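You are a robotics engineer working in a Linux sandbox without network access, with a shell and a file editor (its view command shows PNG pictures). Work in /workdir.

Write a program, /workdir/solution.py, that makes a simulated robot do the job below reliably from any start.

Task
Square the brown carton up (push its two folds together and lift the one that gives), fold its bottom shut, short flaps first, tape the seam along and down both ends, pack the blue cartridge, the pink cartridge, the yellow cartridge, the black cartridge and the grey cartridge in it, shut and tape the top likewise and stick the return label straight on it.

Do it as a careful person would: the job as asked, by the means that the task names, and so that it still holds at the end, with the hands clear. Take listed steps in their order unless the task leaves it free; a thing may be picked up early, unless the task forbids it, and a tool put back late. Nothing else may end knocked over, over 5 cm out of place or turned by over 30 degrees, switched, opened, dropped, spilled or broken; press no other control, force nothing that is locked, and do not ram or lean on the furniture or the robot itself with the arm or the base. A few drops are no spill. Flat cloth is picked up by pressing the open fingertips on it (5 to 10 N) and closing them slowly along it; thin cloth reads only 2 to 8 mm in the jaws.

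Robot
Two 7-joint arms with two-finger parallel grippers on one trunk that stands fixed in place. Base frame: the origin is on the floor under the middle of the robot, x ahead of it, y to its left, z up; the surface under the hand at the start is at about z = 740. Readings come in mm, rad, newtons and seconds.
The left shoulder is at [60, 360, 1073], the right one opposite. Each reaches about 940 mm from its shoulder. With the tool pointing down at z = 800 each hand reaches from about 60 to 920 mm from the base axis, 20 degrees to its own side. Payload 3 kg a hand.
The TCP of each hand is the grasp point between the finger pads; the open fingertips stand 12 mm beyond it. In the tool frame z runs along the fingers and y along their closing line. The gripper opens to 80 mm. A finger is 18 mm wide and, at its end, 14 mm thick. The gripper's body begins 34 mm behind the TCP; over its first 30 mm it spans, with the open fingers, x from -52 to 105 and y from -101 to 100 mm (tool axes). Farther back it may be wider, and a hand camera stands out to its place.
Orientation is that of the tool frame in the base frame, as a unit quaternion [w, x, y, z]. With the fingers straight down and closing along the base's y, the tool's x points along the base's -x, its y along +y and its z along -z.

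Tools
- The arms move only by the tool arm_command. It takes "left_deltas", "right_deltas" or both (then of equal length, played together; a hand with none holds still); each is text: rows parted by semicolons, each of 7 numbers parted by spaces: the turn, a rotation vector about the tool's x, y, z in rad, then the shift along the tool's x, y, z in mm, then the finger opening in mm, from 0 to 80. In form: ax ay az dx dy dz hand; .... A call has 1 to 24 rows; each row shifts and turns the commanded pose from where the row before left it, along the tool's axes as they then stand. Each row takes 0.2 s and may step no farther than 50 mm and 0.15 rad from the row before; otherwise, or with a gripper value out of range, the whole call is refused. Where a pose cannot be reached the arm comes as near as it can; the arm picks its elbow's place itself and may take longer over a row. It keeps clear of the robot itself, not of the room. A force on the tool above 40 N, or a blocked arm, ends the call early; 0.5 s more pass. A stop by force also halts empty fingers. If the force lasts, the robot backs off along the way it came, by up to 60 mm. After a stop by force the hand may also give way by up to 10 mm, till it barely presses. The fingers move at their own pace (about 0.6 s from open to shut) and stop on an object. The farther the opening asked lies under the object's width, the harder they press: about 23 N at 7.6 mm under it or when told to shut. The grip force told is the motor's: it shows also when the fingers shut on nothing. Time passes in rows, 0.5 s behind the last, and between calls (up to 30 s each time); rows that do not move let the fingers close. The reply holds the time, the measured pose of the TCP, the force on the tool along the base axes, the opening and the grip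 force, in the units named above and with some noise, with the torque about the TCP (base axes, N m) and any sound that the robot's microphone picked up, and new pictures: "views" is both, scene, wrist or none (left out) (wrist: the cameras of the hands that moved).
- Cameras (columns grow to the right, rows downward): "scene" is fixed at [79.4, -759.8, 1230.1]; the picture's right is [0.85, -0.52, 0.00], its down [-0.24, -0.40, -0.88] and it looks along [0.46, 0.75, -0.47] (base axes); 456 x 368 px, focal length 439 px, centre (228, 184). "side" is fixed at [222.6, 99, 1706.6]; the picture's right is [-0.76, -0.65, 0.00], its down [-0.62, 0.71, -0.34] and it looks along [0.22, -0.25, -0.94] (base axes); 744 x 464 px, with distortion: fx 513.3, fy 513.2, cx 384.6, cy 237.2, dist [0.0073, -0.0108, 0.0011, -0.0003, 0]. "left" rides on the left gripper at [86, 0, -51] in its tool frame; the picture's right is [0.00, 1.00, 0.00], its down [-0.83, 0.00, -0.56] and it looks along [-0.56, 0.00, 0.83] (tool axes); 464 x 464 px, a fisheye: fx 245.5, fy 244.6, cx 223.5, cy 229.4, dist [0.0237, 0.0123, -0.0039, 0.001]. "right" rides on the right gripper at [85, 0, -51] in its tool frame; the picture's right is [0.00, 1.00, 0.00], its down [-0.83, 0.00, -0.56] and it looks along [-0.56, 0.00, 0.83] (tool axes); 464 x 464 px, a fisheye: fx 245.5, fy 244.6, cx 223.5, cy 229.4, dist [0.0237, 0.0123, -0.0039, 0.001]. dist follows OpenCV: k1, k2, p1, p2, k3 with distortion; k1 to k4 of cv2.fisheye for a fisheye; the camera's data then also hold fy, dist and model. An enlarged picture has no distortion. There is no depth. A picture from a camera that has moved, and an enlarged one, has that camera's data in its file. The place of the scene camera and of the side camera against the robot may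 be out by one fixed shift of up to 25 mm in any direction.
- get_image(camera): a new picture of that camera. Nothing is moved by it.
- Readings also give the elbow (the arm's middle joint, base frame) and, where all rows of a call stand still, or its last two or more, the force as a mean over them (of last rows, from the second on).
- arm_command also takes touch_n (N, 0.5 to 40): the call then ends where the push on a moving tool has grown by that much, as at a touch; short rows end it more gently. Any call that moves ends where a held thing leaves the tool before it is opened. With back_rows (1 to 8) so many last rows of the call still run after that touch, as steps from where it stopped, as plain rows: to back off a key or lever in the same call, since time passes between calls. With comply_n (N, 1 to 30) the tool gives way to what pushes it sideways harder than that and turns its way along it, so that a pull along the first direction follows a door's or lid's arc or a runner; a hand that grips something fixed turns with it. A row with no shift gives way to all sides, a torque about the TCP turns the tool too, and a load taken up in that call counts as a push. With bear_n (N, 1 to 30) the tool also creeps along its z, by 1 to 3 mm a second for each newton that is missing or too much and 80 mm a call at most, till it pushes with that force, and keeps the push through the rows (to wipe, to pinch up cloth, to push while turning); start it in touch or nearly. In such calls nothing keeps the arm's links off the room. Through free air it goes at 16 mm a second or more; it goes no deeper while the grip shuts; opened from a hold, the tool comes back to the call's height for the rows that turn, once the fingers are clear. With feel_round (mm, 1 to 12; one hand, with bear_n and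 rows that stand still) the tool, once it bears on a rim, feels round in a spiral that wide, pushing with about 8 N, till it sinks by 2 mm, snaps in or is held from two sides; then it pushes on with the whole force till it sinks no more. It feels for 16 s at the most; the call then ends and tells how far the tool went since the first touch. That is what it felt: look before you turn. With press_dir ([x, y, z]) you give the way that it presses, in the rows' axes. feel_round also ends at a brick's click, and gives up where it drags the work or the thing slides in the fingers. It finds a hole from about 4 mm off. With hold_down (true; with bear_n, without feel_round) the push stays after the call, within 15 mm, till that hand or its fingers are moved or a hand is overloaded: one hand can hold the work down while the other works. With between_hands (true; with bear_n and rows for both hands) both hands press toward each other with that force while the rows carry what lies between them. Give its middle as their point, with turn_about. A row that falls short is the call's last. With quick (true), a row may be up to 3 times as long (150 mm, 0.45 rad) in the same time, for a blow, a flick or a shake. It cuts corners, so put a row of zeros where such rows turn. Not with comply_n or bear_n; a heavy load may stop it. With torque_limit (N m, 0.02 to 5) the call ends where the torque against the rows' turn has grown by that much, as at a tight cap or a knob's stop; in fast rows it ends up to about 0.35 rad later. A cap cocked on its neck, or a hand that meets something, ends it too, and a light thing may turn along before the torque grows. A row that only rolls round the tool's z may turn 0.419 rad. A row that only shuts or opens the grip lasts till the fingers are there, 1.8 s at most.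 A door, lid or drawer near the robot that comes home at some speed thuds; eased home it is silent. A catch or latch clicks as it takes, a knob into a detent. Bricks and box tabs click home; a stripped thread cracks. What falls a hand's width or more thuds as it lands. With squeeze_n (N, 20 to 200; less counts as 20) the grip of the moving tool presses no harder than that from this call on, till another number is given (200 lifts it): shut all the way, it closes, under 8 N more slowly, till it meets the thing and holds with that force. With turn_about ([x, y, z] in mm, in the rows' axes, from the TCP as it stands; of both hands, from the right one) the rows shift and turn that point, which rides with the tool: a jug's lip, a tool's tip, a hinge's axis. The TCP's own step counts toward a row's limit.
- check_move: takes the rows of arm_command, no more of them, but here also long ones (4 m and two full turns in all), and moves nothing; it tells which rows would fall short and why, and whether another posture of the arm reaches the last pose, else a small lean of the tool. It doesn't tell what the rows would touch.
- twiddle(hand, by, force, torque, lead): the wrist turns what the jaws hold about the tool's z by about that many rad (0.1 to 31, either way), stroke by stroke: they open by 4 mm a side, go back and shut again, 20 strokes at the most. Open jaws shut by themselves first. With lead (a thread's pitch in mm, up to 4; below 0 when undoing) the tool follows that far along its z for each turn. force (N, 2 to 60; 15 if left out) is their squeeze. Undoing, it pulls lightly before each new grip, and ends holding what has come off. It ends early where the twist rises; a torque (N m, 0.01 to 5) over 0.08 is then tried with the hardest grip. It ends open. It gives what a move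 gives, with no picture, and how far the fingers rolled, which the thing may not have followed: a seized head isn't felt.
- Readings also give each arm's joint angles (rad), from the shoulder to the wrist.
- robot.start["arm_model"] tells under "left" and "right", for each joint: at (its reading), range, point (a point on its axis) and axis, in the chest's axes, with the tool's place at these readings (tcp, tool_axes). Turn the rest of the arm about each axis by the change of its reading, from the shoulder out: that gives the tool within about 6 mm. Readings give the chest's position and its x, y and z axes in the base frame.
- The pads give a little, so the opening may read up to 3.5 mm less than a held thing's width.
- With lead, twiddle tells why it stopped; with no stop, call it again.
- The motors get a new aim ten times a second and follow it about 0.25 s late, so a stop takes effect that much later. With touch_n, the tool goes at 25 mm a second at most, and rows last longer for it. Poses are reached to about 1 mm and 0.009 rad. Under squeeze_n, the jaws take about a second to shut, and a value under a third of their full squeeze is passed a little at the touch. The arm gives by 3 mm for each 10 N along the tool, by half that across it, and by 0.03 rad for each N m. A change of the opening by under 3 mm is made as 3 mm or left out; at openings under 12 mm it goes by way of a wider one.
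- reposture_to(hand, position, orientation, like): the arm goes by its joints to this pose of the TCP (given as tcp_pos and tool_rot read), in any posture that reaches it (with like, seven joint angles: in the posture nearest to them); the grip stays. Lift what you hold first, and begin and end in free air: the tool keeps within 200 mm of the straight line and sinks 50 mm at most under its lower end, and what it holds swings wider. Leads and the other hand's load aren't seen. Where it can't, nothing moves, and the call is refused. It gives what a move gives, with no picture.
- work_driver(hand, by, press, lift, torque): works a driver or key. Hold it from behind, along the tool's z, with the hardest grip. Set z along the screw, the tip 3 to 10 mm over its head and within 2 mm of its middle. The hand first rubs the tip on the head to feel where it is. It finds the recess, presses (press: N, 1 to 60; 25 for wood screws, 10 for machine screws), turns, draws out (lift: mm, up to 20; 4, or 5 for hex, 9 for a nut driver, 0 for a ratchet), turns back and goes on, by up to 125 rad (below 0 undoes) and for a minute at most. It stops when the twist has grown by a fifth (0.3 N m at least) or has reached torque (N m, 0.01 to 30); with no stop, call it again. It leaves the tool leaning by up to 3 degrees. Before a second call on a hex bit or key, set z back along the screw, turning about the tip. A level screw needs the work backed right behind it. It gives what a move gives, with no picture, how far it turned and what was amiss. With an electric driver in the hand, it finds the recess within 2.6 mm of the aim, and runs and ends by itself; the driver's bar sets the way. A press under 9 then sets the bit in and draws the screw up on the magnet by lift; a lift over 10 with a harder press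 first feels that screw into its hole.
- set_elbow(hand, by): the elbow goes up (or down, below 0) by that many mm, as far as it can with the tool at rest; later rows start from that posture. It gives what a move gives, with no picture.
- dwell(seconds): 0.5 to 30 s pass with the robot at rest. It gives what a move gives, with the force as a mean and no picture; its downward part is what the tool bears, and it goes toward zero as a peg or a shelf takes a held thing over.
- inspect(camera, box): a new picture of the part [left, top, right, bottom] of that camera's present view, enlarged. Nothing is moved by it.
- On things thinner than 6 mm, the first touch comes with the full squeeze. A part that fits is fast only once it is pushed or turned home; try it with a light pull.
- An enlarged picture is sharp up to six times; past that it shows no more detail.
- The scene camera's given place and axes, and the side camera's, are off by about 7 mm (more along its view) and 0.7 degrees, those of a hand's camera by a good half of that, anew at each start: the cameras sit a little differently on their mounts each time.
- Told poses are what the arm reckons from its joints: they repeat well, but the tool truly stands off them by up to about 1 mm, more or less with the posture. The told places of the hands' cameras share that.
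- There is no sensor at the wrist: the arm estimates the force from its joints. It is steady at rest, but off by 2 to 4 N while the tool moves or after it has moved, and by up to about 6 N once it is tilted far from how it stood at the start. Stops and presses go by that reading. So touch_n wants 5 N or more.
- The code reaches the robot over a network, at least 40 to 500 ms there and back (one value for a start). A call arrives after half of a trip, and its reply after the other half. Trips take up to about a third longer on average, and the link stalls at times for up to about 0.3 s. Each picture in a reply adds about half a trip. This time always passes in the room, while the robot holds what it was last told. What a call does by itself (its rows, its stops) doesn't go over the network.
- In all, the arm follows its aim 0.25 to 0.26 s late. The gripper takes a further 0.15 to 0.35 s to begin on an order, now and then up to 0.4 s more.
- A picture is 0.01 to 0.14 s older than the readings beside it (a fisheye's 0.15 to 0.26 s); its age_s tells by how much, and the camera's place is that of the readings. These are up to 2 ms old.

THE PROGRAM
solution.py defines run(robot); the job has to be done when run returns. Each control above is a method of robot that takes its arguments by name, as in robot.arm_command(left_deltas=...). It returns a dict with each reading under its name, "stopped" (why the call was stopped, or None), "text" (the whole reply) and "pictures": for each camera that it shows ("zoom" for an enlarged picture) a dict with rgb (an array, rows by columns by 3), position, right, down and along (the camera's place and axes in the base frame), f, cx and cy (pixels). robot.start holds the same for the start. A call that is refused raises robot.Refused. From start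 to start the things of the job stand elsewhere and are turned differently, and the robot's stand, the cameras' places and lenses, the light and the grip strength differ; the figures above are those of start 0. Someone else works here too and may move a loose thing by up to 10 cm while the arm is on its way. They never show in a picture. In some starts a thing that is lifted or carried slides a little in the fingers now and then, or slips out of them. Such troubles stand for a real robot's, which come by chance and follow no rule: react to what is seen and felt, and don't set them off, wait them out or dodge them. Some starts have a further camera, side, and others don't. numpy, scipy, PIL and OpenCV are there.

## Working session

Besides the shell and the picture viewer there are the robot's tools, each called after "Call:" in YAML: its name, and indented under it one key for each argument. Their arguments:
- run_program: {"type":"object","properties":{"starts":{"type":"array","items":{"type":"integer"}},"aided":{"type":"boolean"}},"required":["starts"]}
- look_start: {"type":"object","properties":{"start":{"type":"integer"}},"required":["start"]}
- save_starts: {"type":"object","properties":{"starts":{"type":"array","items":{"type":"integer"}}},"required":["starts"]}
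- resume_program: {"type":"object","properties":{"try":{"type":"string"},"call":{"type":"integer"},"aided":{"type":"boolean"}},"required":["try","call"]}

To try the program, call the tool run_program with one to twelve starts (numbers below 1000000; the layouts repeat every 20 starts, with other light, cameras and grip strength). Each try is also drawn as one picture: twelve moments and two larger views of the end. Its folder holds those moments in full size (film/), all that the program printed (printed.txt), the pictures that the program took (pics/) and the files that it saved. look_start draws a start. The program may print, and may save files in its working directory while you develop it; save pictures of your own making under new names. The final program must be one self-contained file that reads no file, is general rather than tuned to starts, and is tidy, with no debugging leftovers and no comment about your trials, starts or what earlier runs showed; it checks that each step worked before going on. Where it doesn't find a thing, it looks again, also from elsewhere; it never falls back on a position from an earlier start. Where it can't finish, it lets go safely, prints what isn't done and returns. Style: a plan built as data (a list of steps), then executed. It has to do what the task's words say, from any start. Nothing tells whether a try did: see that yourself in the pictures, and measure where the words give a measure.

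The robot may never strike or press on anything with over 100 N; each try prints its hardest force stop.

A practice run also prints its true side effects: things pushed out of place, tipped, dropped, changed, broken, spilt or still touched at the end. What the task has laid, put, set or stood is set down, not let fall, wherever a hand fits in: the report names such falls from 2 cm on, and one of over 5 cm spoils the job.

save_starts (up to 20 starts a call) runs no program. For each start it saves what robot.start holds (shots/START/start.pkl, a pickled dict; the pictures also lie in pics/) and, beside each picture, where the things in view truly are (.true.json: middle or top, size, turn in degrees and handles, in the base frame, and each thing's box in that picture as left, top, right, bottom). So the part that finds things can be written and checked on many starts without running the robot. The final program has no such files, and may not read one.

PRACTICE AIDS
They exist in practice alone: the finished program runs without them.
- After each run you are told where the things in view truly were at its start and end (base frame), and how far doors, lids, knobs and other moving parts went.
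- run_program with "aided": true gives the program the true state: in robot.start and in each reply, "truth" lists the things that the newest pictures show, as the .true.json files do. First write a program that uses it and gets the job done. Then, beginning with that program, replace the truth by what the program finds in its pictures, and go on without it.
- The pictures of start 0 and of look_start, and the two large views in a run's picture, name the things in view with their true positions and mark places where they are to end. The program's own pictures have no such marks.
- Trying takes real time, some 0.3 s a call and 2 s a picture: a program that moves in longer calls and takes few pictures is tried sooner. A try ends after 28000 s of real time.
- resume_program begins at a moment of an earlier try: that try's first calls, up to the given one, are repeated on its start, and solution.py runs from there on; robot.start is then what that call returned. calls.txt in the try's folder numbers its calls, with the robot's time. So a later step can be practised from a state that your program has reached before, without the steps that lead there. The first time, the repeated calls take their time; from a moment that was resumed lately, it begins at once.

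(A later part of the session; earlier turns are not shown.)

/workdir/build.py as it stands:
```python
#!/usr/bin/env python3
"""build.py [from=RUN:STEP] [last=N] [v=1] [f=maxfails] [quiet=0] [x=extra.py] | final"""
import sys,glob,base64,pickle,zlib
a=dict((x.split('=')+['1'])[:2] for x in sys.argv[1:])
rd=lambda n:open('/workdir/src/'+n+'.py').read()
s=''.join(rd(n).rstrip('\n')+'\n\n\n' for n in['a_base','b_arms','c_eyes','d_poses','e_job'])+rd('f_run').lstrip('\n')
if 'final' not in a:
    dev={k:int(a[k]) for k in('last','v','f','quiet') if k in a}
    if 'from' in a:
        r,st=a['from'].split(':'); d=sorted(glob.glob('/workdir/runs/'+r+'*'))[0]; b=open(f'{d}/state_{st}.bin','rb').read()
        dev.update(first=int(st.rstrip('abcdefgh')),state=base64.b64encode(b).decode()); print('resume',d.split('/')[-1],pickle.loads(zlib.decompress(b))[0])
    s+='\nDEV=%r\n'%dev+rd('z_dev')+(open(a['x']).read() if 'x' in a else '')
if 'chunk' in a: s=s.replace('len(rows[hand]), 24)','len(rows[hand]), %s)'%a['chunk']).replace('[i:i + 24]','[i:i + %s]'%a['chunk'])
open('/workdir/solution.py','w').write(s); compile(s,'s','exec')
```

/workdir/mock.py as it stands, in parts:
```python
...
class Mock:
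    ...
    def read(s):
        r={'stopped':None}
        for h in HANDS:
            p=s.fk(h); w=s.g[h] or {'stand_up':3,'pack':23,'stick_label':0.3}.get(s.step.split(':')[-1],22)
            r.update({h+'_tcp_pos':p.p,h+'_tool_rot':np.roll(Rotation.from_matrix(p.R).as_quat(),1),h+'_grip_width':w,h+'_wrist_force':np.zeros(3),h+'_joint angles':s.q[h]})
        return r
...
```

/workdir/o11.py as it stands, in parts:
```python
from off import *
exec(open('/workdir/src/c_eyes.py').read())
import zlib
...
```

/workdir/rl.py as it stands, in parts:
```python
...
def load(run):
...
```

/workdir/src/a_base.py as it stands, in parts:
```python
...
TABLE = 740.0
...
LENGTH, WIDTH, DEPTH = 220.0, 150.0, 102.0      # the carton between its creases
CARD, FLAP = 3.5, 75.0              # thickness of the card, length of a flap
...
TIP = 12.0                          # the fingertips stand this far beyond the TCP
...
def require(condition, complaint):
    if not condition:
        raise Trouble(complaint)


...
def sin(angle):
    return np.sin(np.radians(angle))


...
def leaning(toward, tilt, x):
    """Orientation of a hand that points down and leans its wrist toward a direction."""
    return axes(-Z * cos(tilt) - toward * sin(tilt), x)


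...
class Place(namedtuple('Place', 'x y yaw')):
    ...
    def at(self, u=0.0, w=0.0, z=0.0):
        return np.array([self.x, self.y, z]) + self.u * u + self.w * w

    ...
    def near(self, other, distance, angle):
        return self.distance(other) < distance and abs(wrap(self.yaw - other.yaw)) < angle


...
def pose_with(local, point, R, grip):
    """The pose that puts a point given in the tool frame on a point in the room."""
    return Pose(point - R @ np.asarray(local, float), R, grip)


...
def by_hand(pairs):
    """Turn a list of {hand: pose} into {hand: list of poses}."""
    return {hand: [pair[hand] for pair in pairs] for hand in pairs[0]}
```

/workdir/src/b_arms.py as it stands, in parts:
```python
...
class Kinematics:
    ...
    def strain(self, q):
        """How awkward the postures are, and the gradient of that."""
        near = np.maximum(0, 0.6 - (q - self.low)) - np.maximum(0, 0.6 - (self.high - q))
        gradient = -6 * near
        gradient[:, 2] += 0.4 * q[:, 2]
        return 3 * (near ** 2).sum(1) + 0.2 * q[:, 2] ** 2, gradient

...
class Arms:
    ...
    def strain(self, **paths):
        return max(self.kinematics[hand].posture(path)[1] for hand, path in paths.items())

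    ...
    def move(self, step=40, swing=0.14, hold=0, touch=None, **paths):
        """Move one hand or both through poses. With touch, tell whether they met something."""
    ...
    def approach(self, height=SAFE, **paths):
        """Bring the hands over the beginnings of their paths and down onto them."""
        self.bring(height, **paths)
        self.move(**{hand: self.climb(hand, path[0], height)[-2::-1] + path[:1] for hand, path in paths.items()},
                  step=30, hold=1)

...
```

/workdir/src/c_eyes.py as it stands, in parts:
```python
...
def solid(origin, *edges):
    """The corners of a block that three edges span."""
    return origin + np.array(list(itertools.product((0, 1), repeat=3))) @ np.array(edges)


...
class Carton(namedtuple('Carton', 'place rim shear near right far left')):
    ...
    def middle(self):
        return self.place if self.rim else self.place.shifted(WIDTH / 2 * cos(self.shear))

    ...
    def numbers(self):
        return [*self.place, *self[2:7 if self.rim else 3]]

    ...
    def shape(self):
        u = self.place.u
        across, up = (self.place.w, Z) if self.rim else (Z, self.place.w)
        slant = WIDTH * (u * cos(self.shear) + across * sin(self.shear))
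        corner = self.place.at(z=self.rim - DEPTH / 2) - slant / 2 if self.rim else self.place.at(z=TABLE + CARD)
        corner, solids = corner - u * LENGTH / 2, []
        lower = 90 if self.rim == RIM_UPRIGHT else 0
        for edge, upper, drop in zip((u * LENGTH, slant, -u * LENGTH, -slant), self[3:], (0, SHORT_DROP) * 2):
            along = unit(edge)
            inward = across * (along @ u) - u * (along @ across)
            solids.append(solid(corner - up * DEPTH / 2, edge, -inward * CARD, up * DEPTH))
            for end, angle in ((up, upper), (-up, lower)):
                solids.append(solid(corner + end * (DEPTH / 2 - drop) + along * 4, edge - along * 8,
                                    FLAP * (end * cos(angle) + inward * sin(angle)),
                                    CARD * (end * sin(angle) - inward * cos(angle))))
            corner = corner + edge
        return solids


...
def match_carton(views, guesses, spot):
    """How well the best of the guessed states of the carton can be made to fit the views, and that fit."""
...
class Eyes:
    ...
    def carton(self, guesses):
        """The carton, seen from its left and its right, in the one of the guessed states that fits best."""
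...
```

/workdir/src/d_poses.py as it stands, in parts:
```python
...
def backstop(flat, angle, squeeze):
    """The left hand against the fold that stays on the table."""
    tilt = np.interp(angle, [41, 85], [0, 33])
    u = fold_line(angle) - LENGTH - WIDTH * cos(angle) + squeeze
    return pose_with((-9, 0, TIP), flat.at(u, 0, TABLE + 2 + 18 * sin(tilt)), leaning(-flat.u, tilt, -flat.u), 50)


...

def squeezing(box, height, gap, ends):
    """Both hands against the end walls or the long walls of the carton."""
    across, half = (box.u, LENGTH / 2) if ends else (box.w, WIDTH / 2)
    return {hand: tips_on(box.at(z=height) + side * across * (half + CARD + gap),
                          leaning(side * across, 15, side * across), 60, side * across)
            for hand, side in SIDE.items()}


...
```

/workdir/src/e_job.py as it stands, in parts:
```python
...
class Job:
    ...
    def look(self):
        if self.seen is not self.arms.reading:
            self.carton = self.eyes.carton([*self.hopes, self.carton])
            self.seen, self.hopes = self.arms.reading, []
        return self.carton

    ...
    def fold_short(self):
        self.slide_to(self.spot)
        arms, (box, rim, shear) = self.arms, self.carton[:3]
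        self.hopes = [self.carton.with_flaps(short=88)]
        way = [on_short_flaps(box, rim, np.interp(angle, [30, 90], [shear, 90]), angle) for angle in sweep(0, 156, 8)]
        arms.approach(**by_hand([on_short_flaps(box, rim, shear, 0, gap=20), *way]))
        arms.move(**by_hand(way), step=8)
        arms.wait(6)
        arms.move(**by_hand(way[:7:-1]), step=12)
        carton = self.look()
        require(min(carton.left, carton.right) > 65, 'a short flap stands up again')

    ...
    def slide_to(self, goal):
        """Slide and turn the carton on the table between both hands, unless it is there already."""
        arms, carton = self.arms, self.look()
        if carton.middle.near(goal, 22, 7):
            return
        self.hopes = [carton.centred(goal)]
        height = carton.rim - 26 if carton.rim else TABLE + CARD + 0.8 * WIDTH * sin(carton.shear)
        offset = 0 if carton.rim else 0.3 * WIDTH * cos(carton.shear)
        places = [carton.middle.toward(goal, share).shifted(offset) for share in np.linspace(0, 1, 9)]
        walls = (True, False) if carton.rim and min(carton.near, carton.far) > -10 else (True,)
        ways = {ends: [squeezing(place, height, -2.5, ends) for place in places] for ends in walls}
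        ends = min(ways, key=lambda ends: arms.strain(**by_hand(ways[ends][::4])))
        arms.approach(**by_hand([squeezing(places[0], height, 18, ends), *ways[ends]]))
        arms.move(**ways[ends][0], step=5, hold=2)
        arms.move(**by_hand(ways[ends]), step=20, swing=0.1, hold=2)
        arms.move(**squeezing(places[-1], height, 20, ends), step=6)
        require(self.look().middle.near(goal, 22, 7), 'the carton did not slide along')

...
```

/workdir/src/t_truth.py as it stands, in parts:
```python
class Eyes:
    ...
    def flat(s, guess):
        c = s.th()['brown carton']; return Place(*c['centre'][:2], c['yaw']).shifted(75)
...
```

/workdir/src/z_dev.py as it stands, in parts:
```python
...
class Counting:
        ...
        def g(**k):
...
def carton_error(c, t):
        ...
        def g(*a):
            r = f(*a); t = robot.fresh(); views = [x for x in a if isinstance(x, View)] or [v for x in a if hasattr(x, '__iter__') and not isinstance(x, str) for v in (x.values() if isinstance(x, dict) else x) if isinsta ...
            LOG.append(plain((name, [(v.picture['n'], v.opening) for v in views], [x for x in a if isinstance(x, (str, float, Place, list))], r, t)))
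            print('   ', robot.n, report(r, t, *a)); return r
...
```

View /workdir/v/m.png

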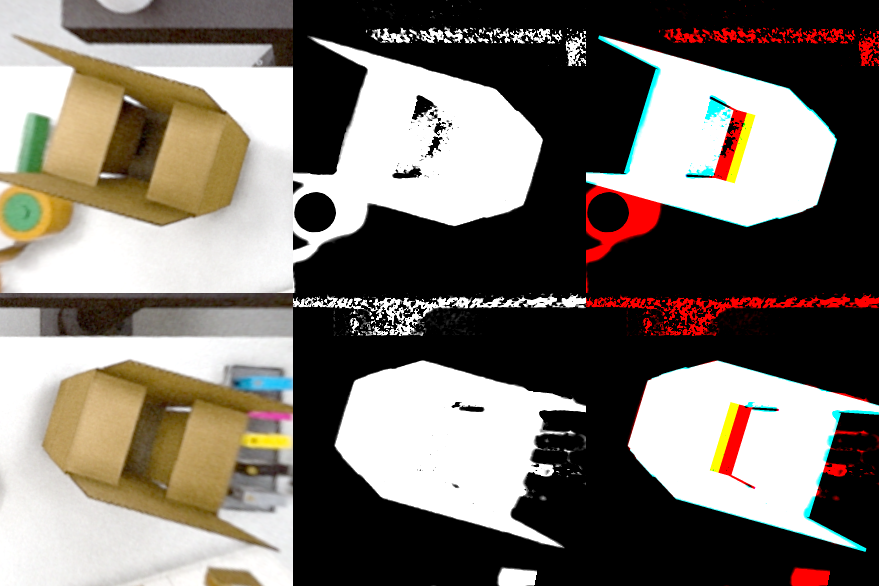

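```bash
cd /workdir && python3 - <<'E'
p='src/c_eyes.py'; s=open(p).read()
s=s.replace("""        corner, solids = corner - u * LENGTH / 2, []
""","""        corner = corner - u * LENGTH / 2
        solids = [solid(np.r_[corner[:2], TABLE], u * LENGTH, slant, Z)] if self.rim else []     # the shade within
""")
s=s.replace("solids.append(solid(corner - up * DEPTH / 2, edge, -inward * CARD, up * DEPTH))","solids.append(solid(corner - up * (DEPTH / 2 - drop), edge, -inward * CARD, up * (DEPTH - 2 * drop)))")
open(p,'w').write(s)
p='src/d_poses.py'; s=open(p).read()
s=s.replace("""    return pose_with((-9, 0, TIP), flat.at(u, 0, TABLE + 2 + 18 * sin(tilt)), leaning(-flat.u, tilt, -flat.u), 50)""",
"""    height = TABLE + np.interp(angle, [28, 40], [2, 4.5]) + 18 * sin(tilt)
    return pose_with((-9, 0, TIP), flat.at(u, 0, height), leaning(-flat.u, tilt, -flat.u), 50)""")
s=s.replace("""def squeezing(box, height, gap, ends):""","""def squeezing(box, height, gap, ends, tilt):""").replace("leaning(side * across, 15, side * across), 60","leaning(side * across, tilt, side * across), 60")
open(p,'w').write(s)
p='src/e_job.py'; s=open(p).read()
a=s.index("        walls = (True, False)"); b=s.index("        require(self.look().middle.near(goal, 22, 7)")
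s=s[:a]+"""        flaps = {True: min(carton.left, carton.right), False: min(carton.near, carton.far)}
        tilts = {ends: 42 if carton.rim and angle < 25 else 15 for ends, angle in flaps.items()
                 if ends or carton.rim and angle > 25}
        ways = {ends: [squeezing(place, height, -2.5, ends, tilt) for place in places] for ends, tilt in tilts.items()}
        ends = min(ways, key=lambda ends: arms.strain(**by_hand(ways[ends][::4])))
        arms.approach(**by_hand([squeezing(places[0], height, 18, ends, tilts[ends]), *ways[ends]]))
        arms.move(**ways[ends][0], step=5, hold=2)
        arms.move(**by_hand(ways[ends]), step=20, swing=0.1, hold=2)
        arms.move(**squeezing(places[-1], height, 20, ends, tilts[ends]), step=6)
"""+s[b:]
open(p,'w').write(s)
E
cat > t1.py <<'E'
from rl import *
import sys
for run in sys.argv[1:]:
  for name,V,args,r,t in load(run):
    if name=='match_carton' and r[1].rim:
        a,c=match_carton(V,*args); print(run,'%.2f'%a,np.round(c.numbers()),carton_error(c,t))
E
python3 t1.py 078_start0 078_start3 | cut -c1-200; python3 mock.py 2>&1 | cut -c1-300 | paste - - | cut -d' ' -f1,9- | sed 's/24 limitr+4@...=.//' | grep '='
```

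```text
078_start0 0.70 [ 436. -224. -106.   86.    1.    2.    0.   -0.] err 0.2 0.1 -0.1 | wall 87 0 -0 0 0
078_start0 0.72 [ 436. -224. -106.   88.    1.   87.    0.   92.] err -1.5 0.2 -0.3 | wall 88 0 -0 90 89
078_start0 0.71 [ 436. -224. -106.   88.    1.   88.    1.   66.] err -1.5 0.3 -0.3 | wall 88 0 -0 90 89
078_start0 0.72 [ 436. -224. -106.   88.    1.   92.    0.   61.] err -0.7 0.3 -0.4 | wall 89 0 -0 93 90
078_start0 0.72 [ 436. -225. -106.   89.    1.   91.    0.   59.] err -0.6 0.5 -0.4 | wall 89 0 -0 93 90
078_start0 0.72 [ 436. -224. -106.   88.    1.   93.    0.   63.] err -0.8 0.1 -0.1 | wall 89 0 -0 93 91
078_start0 0.71 [ 436. -224. -106.   88.    1.   93.    0.   73.] err -0.7 0.3 -0.1 | wall 89 0 -0 93 91
078_start0 0.72 [ 436. -223. -106.   89.    1.   92.    0.   72.] err -1.1 -0.2 0.4 | wall 89 0 -0 93 91
078_start3 0.72 [ 580. -216.  -90.   88.    1.   -1.    1.   -1.] err -0.8 1.0 -0.2 | wall 86 0 0 0 -0
078_start3 0.72 [ 580. -217.  -90.   87.    2.   -1.    3.    0.] err -1.3 1.6 -0.4 | wall 86 1 1 0 -0
078_start3 0.73 [ 579. -218.  -91.   87.    1.   -1.    3.    0.] err -1.0 1.5 -0.5 | wall 86 1 1 0 -0
078_start3 0.72 [ 580. -219.  -91.   87.    1.   -1.    3.    1.] err -0.7 1.4 -0.6 | wall 86 1 1 0 -0
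1 t1091  	    2 gunr=7 | 
3 t1088  	    17 leafr=18 | 21 shortr@243=-3 | 24 limitl-7@348=2
5 t1095  	    13 cartonr@323=17 cartonr@324=16 cartonr@326=17
7 t1091  	    2 gunr=7 | 11 gunr=3 | 17 leafr=24 | 24 limitl-7@348=2
8 t1094  	    1 box-edge=-17 | 2 gunr=7 | 19 leafr=24 | 21 leafr=16 | 
9 t1071  	    17 leafl=17 | 
11 t1096  	    1 box-tray=4 box-edge=-6 | 
12 t1091  	    2 gunr=7 | 13 cartonr@323=17 cartonr@324=16 cartonr@326=17 | 17 leafr=16 | 
13 t1075  	    2 gunr=7 | 21 leafr=20
15 t1094  	    2 gunr=7 | 
16 t1088  	    21 shortr@243=-4
18 t1068  	    1 box-gun=7 | 2 gunr=5 | 
```

```bash
cd /workdir && sed -i "s/require(min(carton.left, carton.right) > 65, 'a short/require(min(carton.left, carton.right) > 40, 'a short/" src/e_job.py && ./build.py v=1 f=2
```

```text
(no output)
```

Call:
run_program:
  starts: [0,7,3,5]
  aided: true

```text
start 0: the program ran to its end; ended at 1041 s after 450 calls; force stops 4, the hardest at 46 N; side effects: return carton right top is still touched; return carton front top is still touched; yellow cartridge was let fall 2 cm into its place; picture: runs/079_start0/film.png
truly, at the start (base frame, mm): brown carton middle [444.0, -182.0, 742.0], turned -102.0 degrees; blue cartridge middle [345.0, 84.0, 764.0], turned -92.0 degrees; brown carton inside top [400.0, -173.0, 818.0], turned -102.0 degrees; pink cartridge middle [400.0, 80.0, 764.0], turned -97.0 degrees; yellow cartridge middle [456.0, 77.0, 764.0], turned -93.0 degrees; black cartridge middle [512.0, 73.0, 764.0], turned -91.0 degrees; grey cartridge middle [568.0, 69.0, 764.0], turned -96.0 degrees; return label middle [496.0, 255.0, 815.0], turned -115.0 degrees; label feeder middle [526.0, 241.0, 777.0], turned -115.0 degrees; brown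 carton left top flap middle [534.0, -165.0, 748.0], turned to 0.0 degrees (shut 90.0, open 0.0); brown carton front top flap middle [531.0, -200.0, 742.0], turned to 0.0 degrees (shut 90.0, open 0.0); brown carton left wall middle [451.0, -148.0, 748.0], turned to 2.0 degrees (shut 90.0, open 0.0); brown carton back top flap middle [501.0, -347.0, 751.0], turned to 0.0 degrees (shut 90.0, open 0.0); brown carton back wall middle [414.0, -329.0, 751.0], turned to 178.0 degrees (shut 90.0, open 0.0); brown carton right top flap middle [490.0, -381.0, 744.0], turned to -0.0 degrees (shut 90.0, open 0.0); brown carton left bottom flap middle [368.0, -131.0, 748.0], turned to 0.0 degrees (shut 90.0, open 0.0)
truly, at the end (base frame, mm): brown carton middle [567.0, -423.0, 792.0], turned -99.0 degrees; blue cartridge middle [551.0, -417.0, 765.0], turned -101.0 degrees; brown carton inside top [492.0, -410.0, 748.0], turned -99.0 degrees; pink cartridge middle [524.0, -414.0, 765.0], turned -101.0 degrees; yellow cartridge middle [437.0, -402.0, 765.0], turned -100.0 degrees; black cartridge middle [462.0, -406.0, 765.0], turned -99.0 degrees; grey cartridge middle [495.0, -410.0, 765.0], turned -100.0 degrees; return label middle [496.0, 255.0, 815.0], turned -115.0 degrees; brown carton right top flap middle [478.0, -486.0, 836.0], turned to 94.7 degrees (shut 90.0, open 0.0); brown carton right wall middle [473.0, -524.0, 792.0], turned to 87.5 degrees (shut 90.0, open 0.0); brown carton right bottom flap middle [478.0, -486.0, 745.0], turned to 89.7 degrees (shut 90.0, open 0.0); brown carton front top flap middle [545.0, -419.0, 874.0], turned to 36.1 degrees (shut 90.0, open 0.0); brown carton back top flap middle [436.0, -407.0, 875.0], turned to 33.4 degrees (shut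 90.0, open 0.0); brown carton back wall middle [415.0, -404.0, 792.0], turned to 92.5 degrees (shut 90.0, open 0.0); brown carton back bottom flap middle [453.0, -410.0, 742.0], turned to 90.0 degrees (shut 90.0, open 0.0); brown carton front bottom flap middle [530.0, -417.0, 742.0], turned to 90.0 degrees (shut 90.0, open 0.0)
truly, parts that move: brown carton left top flap turns from 90 (shut) to 0 (open) degrees: 0 at the start, 0 to 148.9 on the way, 89.2 at the end; brown carton front top flap turns from 90 (shut) to 0 (open) degrees: 0 at the start, -135.9 to 90.3 on the way, 36.1 at the end; brown carton left wall turns from 90 (shut) to 0 (open) degrees: 2 at the start, 2 to 135 on the way, 87.5 at the end; brown carton back top flap turns from 90 (shut) to 0 (open) degrees: 0 at the start, -143 to 90.4 on the way, 33.4 at the end; brown carton back wall turns from 90 (shut) to 0 (open) degrees: 178 at the start, 45 to 178 on the way, 92.5 at the end; brown carton right top flap turns from 90 (shut) to 0 (open) degrees: -0 at the start, -0 to 149.2 on the way, 94.7 at the end; brown carton left bottom flap turns from 90 (shut) to 0 (open) degrees: 0 at the start, 0 to 150.3 on the way, 89.7 at the end; brown carton right wall turns from 90 (shut) to 0 (open) degrees: 2 at the start, 2 to 135 on the way, 87.5 at the end
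t hand): the force on the tool passed its limit at 46 N (the readings are from after th
FAILED 449 [('return_gun', 1295), ('lay_gun_down', 1289)]
stopped in row 12 (right hand): the force on the tool passed its limit at 46 N (the readings are from after the stop); the commanded pose is now the measured one
                                                                                                                                                                                                                                                                                                                                                                                                                                                                                                                                                                                                                                                                                                                                                                                                                                                                                                                                                                                                                                                                                                                                                                                                                                                                                                                                                                                                                                                                                                                                                                                                                                                                                                                                                                                                                                                                                                                                                                                                                                                                                
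END t1040 [(22, 'stopped in row 11 (right hand): the force on the t'), (22, 'stopped in row 11 (right hand): the force on the t'), (22, 'stopped in row 12 (right hand): the force on the t')]

start 7: the program ran to its end; ended at 679 s after 352 calls; force stops 0; side effects: none; picture: runs/079_start7/film.png
truly, at the start (base frame, mm): brown carton middle [558.0, -221.0, 742.0], turned -83.0 degrees; blue cartridge middle [457.0, 18.0, 764.0], turned -92.0 degrees; brown carton inside top [514.0, -226.0, 818.0], turned -83.0 degrees; pink cartridge middle [513.0, 14.0, 764.0], turned -97.0 degrees; yellow cartridge middle [569.0, 10.0, 764.0], turned -93.0 degrees; black cartridge middle [625.0, 7.0, 764.0], turned -91.0 degrees; grey cartridge middle [681.0, 3.0, 764.0], turned -96.0 degrees; return label middle [565.0, 171.0, 815.0], turned -87.0 degrees; label feeder middle [598.0, 172.0, 777.0], turned -87.0 degrees; cartridge tray middle [569.0, 10.0, 747.0], turned -94.0 degrees; brown carton front bottom flap middle [470.0, -232.0, 742.0], turned to 0.0 degrees (shut 90.0, open 0.0); brown carton back bottom flap middle [488.0, -380.0, 751.0], turned to 0.0 degrees (shut 90.0, open 0.0); brown carton left bottom flap middle [469.0, -196.0, 748.0], turned to 0.0 degrees (shut 90.0, open 0.0); brown carton back wall middle [576.0, -370.0, 751.0], turned to 178.0 degrees (shut 90.0, open 0.0); brown carton left wall middle [554.0, -186.0, 748.0], turned to 2.0 degrees (shut 90.0, open 0.0); brown carton right bottom flap middle [496.0, -415.0, 744.0], turned to -0.0 degrees (shut 90.0, open 0.0)
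truly, at the end (base frame, mm): brown carton middle [558.0, -314.0, 792.0], turned -111.0 degrees; blue cartridge middle [457.0, 18.0, 764.0], turned -92.0 degrees; brown carton inside top [486.0, -287.0, 748.0], turned -111.0 degrees; pink cartridge middle [513.0, 14.0, 764.0], turned -97.0 degrees; yellow cartridge middle [569.0, 10.0, 764.0], turned -93.0 degrees; black cartridge middle [625.0, 7.0, 764.0], turned -91.0 degrees; grey cartridge middle [681.0, 3.0, 764.0], turned -96.0 degrees; return label middle [565.0, 171.0, 815.0], turned -87.0 degrees; brown carton left top flap middle [524.0, -185.0, 877.0], turned to -1.0 degrees (shut 90.0, open 0.0); cartridge tray middle [569.0, 10.0, 747.0], turned -94.0 degrees; brown carton left wall middle [524.0, -186.0, 792.0], turned to 87.6 degrees (shut 90.0, open 0.0); brown carton back top flap middle [376.0, -253.0, 849.0], turned to -81.5 degrees (shut 90.0, open 0.0); brown carton left bottom flap middle [512.0, -222.0, 746.0], turned to 89.9 degrees (shut 90.0, open 0.0); label feeder middle [598.0, 172.0, 777.0], turned -87.0 degrees; brown carton back wall middle [412.0, -266.0, 792.0], turned to 92.4 degrees (shut 90.0, open 0.0); brown carton back bottom flap middle [448.0, -280.0, 742.0], turned to 90.0 degrees (shut 90.0, open 0.0)
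truly, parts that move: brown carton front bottom flap turns from 90 (shut) to 0 (open) degrees: 0 at the start, 0 to 90.3 on the way, 90.2 at the end; brown carton back bottom flap turns from 90 (shut) to 0 (open) degrees: 0 at the start, -2 to 90.3 on the way, 90 at the end; brown carton left bottom flap turns from 90 (shut) to 0 (open) degrees: 0 at the start, 0 to 149.2 on the way, 89.9 at the end; brown carton back wall turns from 90 (shut) to 0 (open) degrees: 178 at the start, 45 to 178 on the way, 92.4 at the end; brown carton left wall turns from 90 (shut) to 0 (open) degrees: 2 at the start, 2 to 97.3 on the way, 87.6 at the end; brown carton right bottom flap turns from 90 (shut) to 0 (open) degrees: -0 at the start, -0 to 151.4 on the way, 89.9 at the end; brown carton right wall turns from 90 (shut) to 0 (open) degrees: 2 at the start, 2 to 135 on the way, 87.6 at the end; brown carton back top flap turns from 90 (shut) to 0 (open) degrees: 0 at the start, -137.3 to 0.4 on the way, -81.5 at the end
lue NOT FOUND ([457.0, 18.0, 764.0])
    336 blue NOT FOUND ([457.0, 18.0, 764.0])
    340 blue (458 20 -92) err -0.0 0.7 0.5
    344 blue NOT FOUND ([457.0, 18.0, 764.0])
    348 blue (457 18 -88) err 2.3 0.3 3.5
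    352 blue NOT FOUND ([457.0, 18.0, 764.0])
FAILED 352 [('pack', 1346), ('find_cartridge', 1071)]
the blue cartridge is not to be seen
                                                                                                                                                                                                                                                                                                                                                                                                                                                                                                                                                                                                                                                                                                                                                                                                                                                                                                                                                                                                                                                                                                                                                                                                                                                                                                                                                                                                                                                                                                                                                                                                                                                                                                                                                                                                                                                                                                                                                                                                                                                                                
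END t679 [(13, 'the blue cartridge is not to be seen'), (13, 'the blue cartridge is not to be seen'), (13, 'the blue cartridge is not to be seen')]

start 3: the program ran to its end; ended at 714 s after 357 calls; force stops 0; side effects: none; picture: runs/079_start3/film.png
truly, at the start (base frame, mm): brown carton middle [650.0, -215.0, 742.0], turned -105.0 degrees; blue cartridge middle [564.0, 48.0, 764.0], turned -90.0 degrees; brown carton inside top [607.0, -204.0, 818.0], turned -105.0 degrees; pink cartridge middle [620.0, 46.0, 764.0], turned -95.0 degrees; yellow cartridge middle [676.0, 44.0, 764.0], turned -91.0 degrees; black cartridge middle [732.0, 42.0, 764.0], turned -89.0 degrees; grey cartridge middle [788.0, 40.0, 764.0], turned -94.0 degrees; return label middle [646.0, 187.0, 815.0], turned -84.0 degrees; label feeder middle [679.0, 191.0, 777.0], turned -84.0 degrees; brown carton front bottom flap middle [564.0, -192.0, 742.0], turned to 0.0 degrees (shut 90.0, open 0.0); brown carton left bottom flap middle [577.0, -159.0, 748.0], turned to 0.0 degrees (shut 90.0, open 0.0); brown carton back bottom flap middle [525.0, -337.0, 751.0], turned to 0.0 degrees (shut 90.0, open 0.0); brown carton right bottom flap middle [519.0, -372.0, 744.0], turned to -0.0 degrees (shut 90.0, open 0.0); brown carton left wall middle [659.0, -181.0, 748.0], turned to 2.0 degrees (shut 90.0, open 0.0); brown carton back wall middle [610.0, -360.0, 751.0], turned to 178.0 degrees (shut 90.0, open 0.0); cartridge tray middle [676.0, 44.0, 747.0], turned -92.0 degrees
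truly, at the end (base frame, mm): brown carton middle [647.0, -273.0, 792.0], turned -107.0 degrees; blue cartridge middle [564.0, 48.0, 764.0], turned -90.0 degrees; brown carton inside top [574.0, -250.0, 748.0], turned -107.0 degrees; pink cartridge middle [620.0, 46.0, 764.0], turned -95.0 degrees; yellow cartridge middle [676.0, 44.0, 764.0], turned -91.0 degrees; black cartridge middle [732.0, 42.0, 764.0], turned -89.0 degrees; grey cartridge middle [788.0, 40.0, 764.0], turned -94.0 degrees; return label middle [646.0, 187.0, 815.0], turned -84.0 degrees; brown carton left top flap middle [606.0, -146.0, 877.0], turned to -0.9 degrees (shut 90.0, open 0.0); cartridge tray middle [676.0, 44.0, 747.0], turned -92.0 degrees; brown carton left wall middle [606.0, -146.0, 792.0], turned to 87.5 degrees (shut 90.0, open 0.0); label feeder middle [679.0, 191.0, 777.0], turned -84.0 degrees; brown carton left bottom flap middle [596.0, -183.0, 746.0], turned to 89.9 degrees (shut 90.0, open 0.0); brown carton back top flap middle [462.0, -222.0, 844.0], turned to -89.2 degrees (shut 90.0, open 0.0); brown carton back wall middle [499.0, -234.0, 793.0], turned to 92.5 degrees (shut 90.0, open 0.0); brown carton back bottom flap middle [535.0, -245.0, 742.0], turned to 89.9 degrees (shut 90.0, open 0.0)
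truly, parts that move: brown carton front bottom flap turns from 90 (shut) to 0 (open) degrees: 0 at the start, 0 to 90.3 on the way, 90.2 at the end; brown carton left bottom flap turns from 90 (shut) to 0 (open) degrees: 0 at the start, 0 to 148.8 on the way, 89.9 at the end; brown carton back bottom flap turns from 90 (shut) to 0 (open) degrees: 0 at the start, -2 to 90.4 on the way, 89.9 at the end; brown carton right bottom flap turns from 90 (shut) to 0 (open) degrees: -0 at the start, -0 to 149.1 on the way, 89.9 at the end; brown carton left wall turns from 90 (shut) to 0 (open) degrees: 2 at the start, 2 to 134.9 on the way, 87.5 at the end; brown carton back wall turns from 90 (shut) to 0 (open) degrees: 178 at the start, 45.1 to 178 on the way, 92.5 at the end; brown carton right wall turns from 90 (shut) to 0 (open) degrees: 2 at the start, 2 to 134.9 on the way, 87.5 at the end; brown carton left top flap turns from 90 (shut) to 0 (open) degrees: 0 at the start, -0.9 to 0 on the way, -0.9 at the end
4.0, 48.0, 764.0])
    339 blue NOT FOUND ([564.0, 48.0, 764.0])
    343 blue (564 50 -90) err 0.5 0.0 0.0
    347 blue NOT FOUND ([564.0, 48.0, 764.0])
    351 blue (563 49 -88) err 0.6 -1.2 1.5
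    355 blue NOT FOUND ([564.0, 48.0, 764.0])
FAILED 355 [('pack', 1346), ('find_cartridge', 1071)]
the blue cartridge does not stay in its place
                                                                                                                                                                                                                                                                                                                                                                                                                                                                                                                                                                                                                                                                                                                                                                                                                                                                                                                                                                                                                                                                                                                                                                                                                                                                                                                                                                                                                                                                                                                                                                                                                                                                                                                                                                                                                                                                                                                                                                                                                                                                                
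END t713 [(13, 'the blue cartridge is not to be seen'), (13, 'the blue cartridge is not to be seen'), (13, 'the blue cartridge does not stay in its place')]

start 5: the program ran to its end; ended at 589 s after 260 calls; force stops 0; side effects: none; picture: runs/079_start5/film.png
truly, at the start (base frame, mm): brown carton middle [534.0, -313.0, 742.0], turned -93.0 degrees; blue cartridge middle [394.0, -69.0, 764.0], turned -87.0 degrees; brown carton inside top [489.0, -310.0, 818.0], turned -93.0 degrees; pink cartridge middle [450.0, -68.0, 764.0], turned -92.0 degrees; yellow cartridge middle [506.0, -68.0, 764.0], turned -88.0 degrees; black cartridge middle [562.0, -67.0, 764.0], turned -86.0 degrees; grey cartridge middle [618.0, -66.0, 764.0], turned -91.0 degrees; return label middle [452.0, 94.0, 815.0], turned -101.0 degrees; label feeder middle [485.0, 87.0, 777.0], turned -101.0 degrees; brown carton back wall middle [525.0, -462.0, 751.0], turned to 178.0 degrees (shut 90.0, open 0.0); brown carton back bottom flap middle [436.0, -457.0, 751.0], turned to 0.0 degrees (shut 90.0, open 0.0); cartridge tray middle [506.0, -68.0, 747.0], turned -89.0 degrees; brown carton right wall middle [523.0, -498.0, 744.0], turned to 2.0 degrees (shut 90.0, open 0.0); brown carton right bottom flap middle [438.0, -493.0, 744.0], turned to -0.0 degrees (shut 90.0, open 0.0); brown carton front bottom flap middle [445.0, -308.0, 742.0], turned to 0.0 degrees (shut 90.0, open 0.0); brown carton back top flap middle [614.0, -468.0, 751.0], turned to 0.0 degrees (shut 90.0, open 0.0)
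truly, at the end (base frame, mm): brown carton middle [507.0, -398.0, 792.0], turned -115.0 degrees; blue cartridge middle [394.0, -69.0, 764.0], turned -87.0 degrees; brown carton inside top [438.0, -365.0, 748.0], turned -115.0 degrees; pink cartridge middle [450.0, -68.0, 764.0], turned -92.0 degrees; yellow cartridge middle [506.0, -68.0, 764.0], turned -88.0 degrees; black cartridge middle [562.0, -67.0, 764.0], turned -86.0 degrees; grey cartridge middle [618.0, -66.0, 764.0], turned -91.0 degrees; return label middle [452.0, 94.0, 815.0], turned -101.0 degrees; brown carton back top flap middle [333.0, -319.0, 849.0], turned to -81.8 degrees (shut 90.0, open 0.0); brown carton front top flap middle [542.0, -414.0, 846.0], turned to -84.9 degrees (shut 90.0, open 0.0); brown carton right top flap middle [390.0, -468.0, 877.0], turned to -0.0 degrees (shut 90.0, open 0.0); brown carton left top flap middle [484.0, -265.0, 877.0], turned to 0.0 degrees (shut 90.0, open 0.0); brown carton back wall middle [367.0, -335.0, 792.0], turned to 91.0 degrees (shut 90.0, open 0.0); brown carton right wall middle [390.0, -468.0, 792.0], turned to 89.0 degrees (shut 90.0, open 0.0); brown carton left wall middle [484.0, -265.0, 792.0], turned to 89.0 degrees (shut 90.0, open 0.0); brown carton back bottom flap middle [402.0, -351.0, 742.0], turned to 90.0 degrees (shut 90.0, open 0.0)
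truly, parts that move: brown carton back wall turns from 90 (shut) to 0 (open) degrees: 178 at the start, 45 to 178 on the way, 91 at the end; brown carton back bottom flap turns from 90 (shut) to 0 (open) degrees: 0 at the start, -2.1 to 90.3 on the way, 90 at the end; brown carton right wall turns from 90 (shut) to 0 (open) degrees: 2 at the start, 2 to 135 on the way, 89 at the end; brown carton right bottom flap turns from 90 (shut) to 0 (open) degrees: -0 at the start, -0 to 150.9 on the way, 89.9 at the end; brown carton front bottom flap turns from 90 (shut) to 0 (open) degrees: 0 at the start, 0 to 90.4 on the way, 90.2 at the end; brown carton back top flap turns from 90 (shut) to 0 (open) degrees: 0 at the start, -137.3 to 0.5 on the way, -81.8 at the end; brown carton left wall turns from 90 (shut) to 0 (open) degrees: 2 at the start, 2 to 135 on the way, 89 at the end; brown carton left bottom flap turns from 90 (shut) to 0 (open) degrees: 0 at the start, 0 to 146.5 on the way, 89.9 at the end
3)]
Could not spread the long top flaps: the left hand fell short of its pose
While letting go: the left hand fell short of its pose
While letting go: the left hand fell short of its pose
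While letting go: the left hand fell short of its pose
#12 spread @257 t587
FAILED 258 [('spread', 1330), ('slide_to', 1213)]
the left hand fell short of its pose
                                                                                                                                                                                                                                                                                                                                                                                                                                                                                                                                                                                                                                                                                                                                                                                                                                                                                                                                                                                                                                                                                                                                                                                                                                                                                                                                                                                                                                                                                                                                                                                                                                                                                                                                                                                                                                                                                                                                                                                                                                                                                
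END t588 [(12, 'the left hand fell short of its pose'), (12, 'the left hand fell short of its pose'), (12, 'the left hand fell short of its pose')]
```

```bash
cd /workdir && cat > lg.sh <<'E'
#!/bin/bash
# lg.sh RUN FROM TO [f]  : log between step headers; f keeps the force lines
f=$(ls -d runs/$1* | head -1)/printed.txt
sed -n "/^#$2 /,/^#$3 /p" $f | sed 's/ g[0-9.]*\( \|$\)/&/g; s/  */ /g; s/\[ /[/g; s/the force on the tool passed its limit at/LIMIT/; s/ (the readings are.*//' | cut -c1-150 | grep -v '^ *$' | if [ -z "$4" ]; then grep -v 'F\[' ; else cat; fi
E
chmod +x lg.sh; ./lg.sh 079_start0 5 20; ./lg.sh 079_start0 20 23 f
```

```text
#5 fold_short @103 t214
 115 carton 0.72 (436 -222 -106) s88 L1 1 S77 86 err -0.7 0.1 -0.4 | wall 88 0 -0 90 90
#6 fold_long @115 t247
 127 carton 0.73 (436 -222 -106) s87 L53 54 S78 94 err -0.9 0.8 -0.4 | wall 87 53 53 90 90
#7 take_gun @127 t281
 139 carton 0.71 (435 -322 -141) s87 L52 55 S91 88 err -0.5 0.9 -0.6 | wall 87 53 53 90 90
 143 gun (419 -519 -10) err -2.4 0.6 -0.2
#8 tape @148 t326
#9 return_gun @179 t429
 192 gun (422 -519 -11) err -2.8 1.3 -0.6
#10 check_tape @192 t453
 198 carton 0.73 (435 -321 -141) s87 L90 96 S90 90 err -0.6 1.0 0.3 | wall 88 90 90 90 90
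 210 carton 0.71 (436 -226 -107) s87 L85 89 S78 90 err -1.5 0.3 0.4 | wall 88 90 90 90 90
 215 tape 32 25 25 24 24 23 21 20 17 18 14 13 19 20
#11 flip @215 t495
 230 carton 0.77 (436 -225 -109) s92 L2 2 S-1 2 err -0.3 0.3 0.1 | wall 88 1 0 0 -0
#12 spread @230 t534
 242 carton 0.70 (433 -224 -109) s92 L-86 -80 S-1 2 err 0.4 -0.1 -0.0 | wall 88 -81 -85 0 -0
 242 contents 0
#13 pack @242 t565
 246 blue (344 86 -92) err -0.5 -0.6 0.5
 263 carton 0.69 (433 -224 -109) s92 L-86 -80 S-1 3 err 0.2 0.0 0.0 | wall 88 -81 -85 0 -0
 263 contents 30
#14 pack @263 t605
 267 pink (401 83 -96) err -1.1 0.3 1.0
 284 carton 0.69 (434 -224 -109) s92 L-85 -80 S-1 2 err 0.6 0.6 0.1 | wall 88 -81 -85 0 -0
 284 contents 45
#15 pack @284 t646
 288 yellow (457 79 -93) err -0.3 0.4 0.0
 305 carton 0.69 (434 -224 -109) s93 L-85 -80 S0 2 err 0.3 0.6 0.1 | wall 88 -81 -85 0 -0
 305 contents 68
#16 pack @305 t684
 309 black (514 73 -92) err 2.0 2.1 -0.5
 326 carton 0.70 (434 -224 -109) s93 L-85 -80 S1 2 err 0.5 0.6 0.1 | wall 88 -81 -85 0 -0
 326 contents 70
#17 pack @326 t724
 330 grey (568 72 -96) err -1.2 0.1 0.0
 347 carton 0.71 (434 -224 -109) s92 L-85 -80 S2 3 err 0.1 0.5 0.1 | wall 88 -81 -85 0 -0
 347 contents 96
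#18 fold_short @347 t761
 359 carton 0.63 (434 -225 -109) s93 L-86 -80 S88 88 err 0.1 -0.1 -0.4 | wall 88 -81 -85 89 89
#19 fold_long @359 t794
 372 carton 0.71 (435 -225 -109) s93 L33 36 S88 88 err -0.2 0.2 -0.6 | wall 88 36 33 89 89
#20 take_gun @372 t834
#20 take_gun @372 t834
 376 l [350 -197 826] F[-8 4 0] g59.8 r [520 -254 827] F[7 -2 -2] g59.8 
 377 l [377 -253 825] F[-6 8 -1] g59.8 r [493 -390 827] F[8 -6 -2] g59.8 
 384 carton 0.72 (437 -322 -140) s92 L32 37 S88 88 err -0.5 1.0 -0.3 | wall 88 36 33 89 89
 388 gun (422 -519 -11) err -2.5 1.2 -0.6
 392 r [475 -530 800] F[2 0 -4] g22.1 
 393 r [475 -530 1070] F[2 0 -5] g22.1 
#21 tape @393 t881
 397 l [400 -279 859] F[-2 3 15] g69.8 
 398 r [462 -302 1146] F[2 3 -6] g22.1 
 399 r [554 -272 1112] F[1 4 -6] g22.1 
 400 r [530 -244 1032] F[0 6 7] g22.1 
 401 r [388 -364 1032] F[2 3 7] g28.9 
 402 r [371 -378 1032] F[2 3 7] g28.9 
 403 r [229 -495 952] F[1 4 -6] g22.1 
 404 r [229 -495 942] F[1 3 -6] g21.9 
 405 r [236 -490 937] F[-3 0 -4] g23.1 
 406 r [236 -490 910] F[-2 1 -6] g23.2 
 407 r [277 -456 948] F[1 3 -5] g23.2 
 408 r [284 -450 955] F[1 4 -6] g23.2 
 409 r [417 -339 1118] F[0 4 -7] g22.1 
 410 r [631 -162 944] F[-1 3 -5] g22.1 
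 411 r [616 -174 945] F[4 8 -7] g22.6 
 412 r [616 -174 967] F[4 6 -7] g22.6 
 413 r [572 -211 1032] F[0 3 -8] g22.1 
 414 r [531 -245 1034] F[1 3 9] g22.1 
 415 r [389 -362 1035] F[4 5 9] g22.1 
 416 r [371 -377 1034] F[4 4 10] g22.1 
 417 r [229 -495 952] F[1 4 -6] g22.1 
 418 r [229 -495 942] F[-2 1 -6] g22.1 
 419 r [237 -489 937] F[-4 0 -5] g23.4 
 420 r [236 -489 911] F[-3 1 -6] g23.6 
 421 r [277 -455 948] F[0 4 -6] g23.6 
 422 r [284 -449 956] F[0 3 -5] g23.6 
 423 r [416 -339 1118] F[1 5 -7] g22.1 
#22 return_gun @424 t986
 426 r [475 -530 1070] F[1 0 -5] g22.1 
 430 r [478 -531 870] F[-1 2 1] g22.1 stopped in row 11 (right hand): LIMIT 40 N
FAILED 430 [('return_gun', 1295), ('lay_gun_down', 1289)]
Could not put the tape gun back after the top: stopped in row 11 (right hand): LIMIT 40 N
 432 r [478 -531 1068] F[1 0 -5] g22.1 
 433 r [476 -530 1070] F[1 0 -4] g22.1 
 435 r [478 -531 869] F[-2 0 4] g22.1 stopped in row 11 (right hand): LIMIT 40 N
While letting go: stopped in row 11 (right hand): LIMIT 40 N
#22 return_gun @438 t1017
 442 r [475 -530 856] F[0 0 5] g0.0 stopped in row 11 (right hand): LIMIT 40 N
FAILED 442 [('return_gun', 1295), ('lay_gun_down', 1289)]
Could not put the tape gun back after the top: stopped in row 11 (right hand): LIMIT 40 N
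#22 return_gun @445 t1032
 449 r [478 -531 851] F[3 0 3] g0.8 stopped in row 12 (right hand): LIMIT 46 N
FAILED 449 [('return_gun', 1295), ('lay_gun_down', 1289)]
stopped in row 12 (right hand): LIMIT 46 N
END t1040 [(22, 'stopped in row 11 (right hand): the force on the t'), (22, 'stopped in row 11 (right hand): the force on the t'), (22, 'stopped in ro
```

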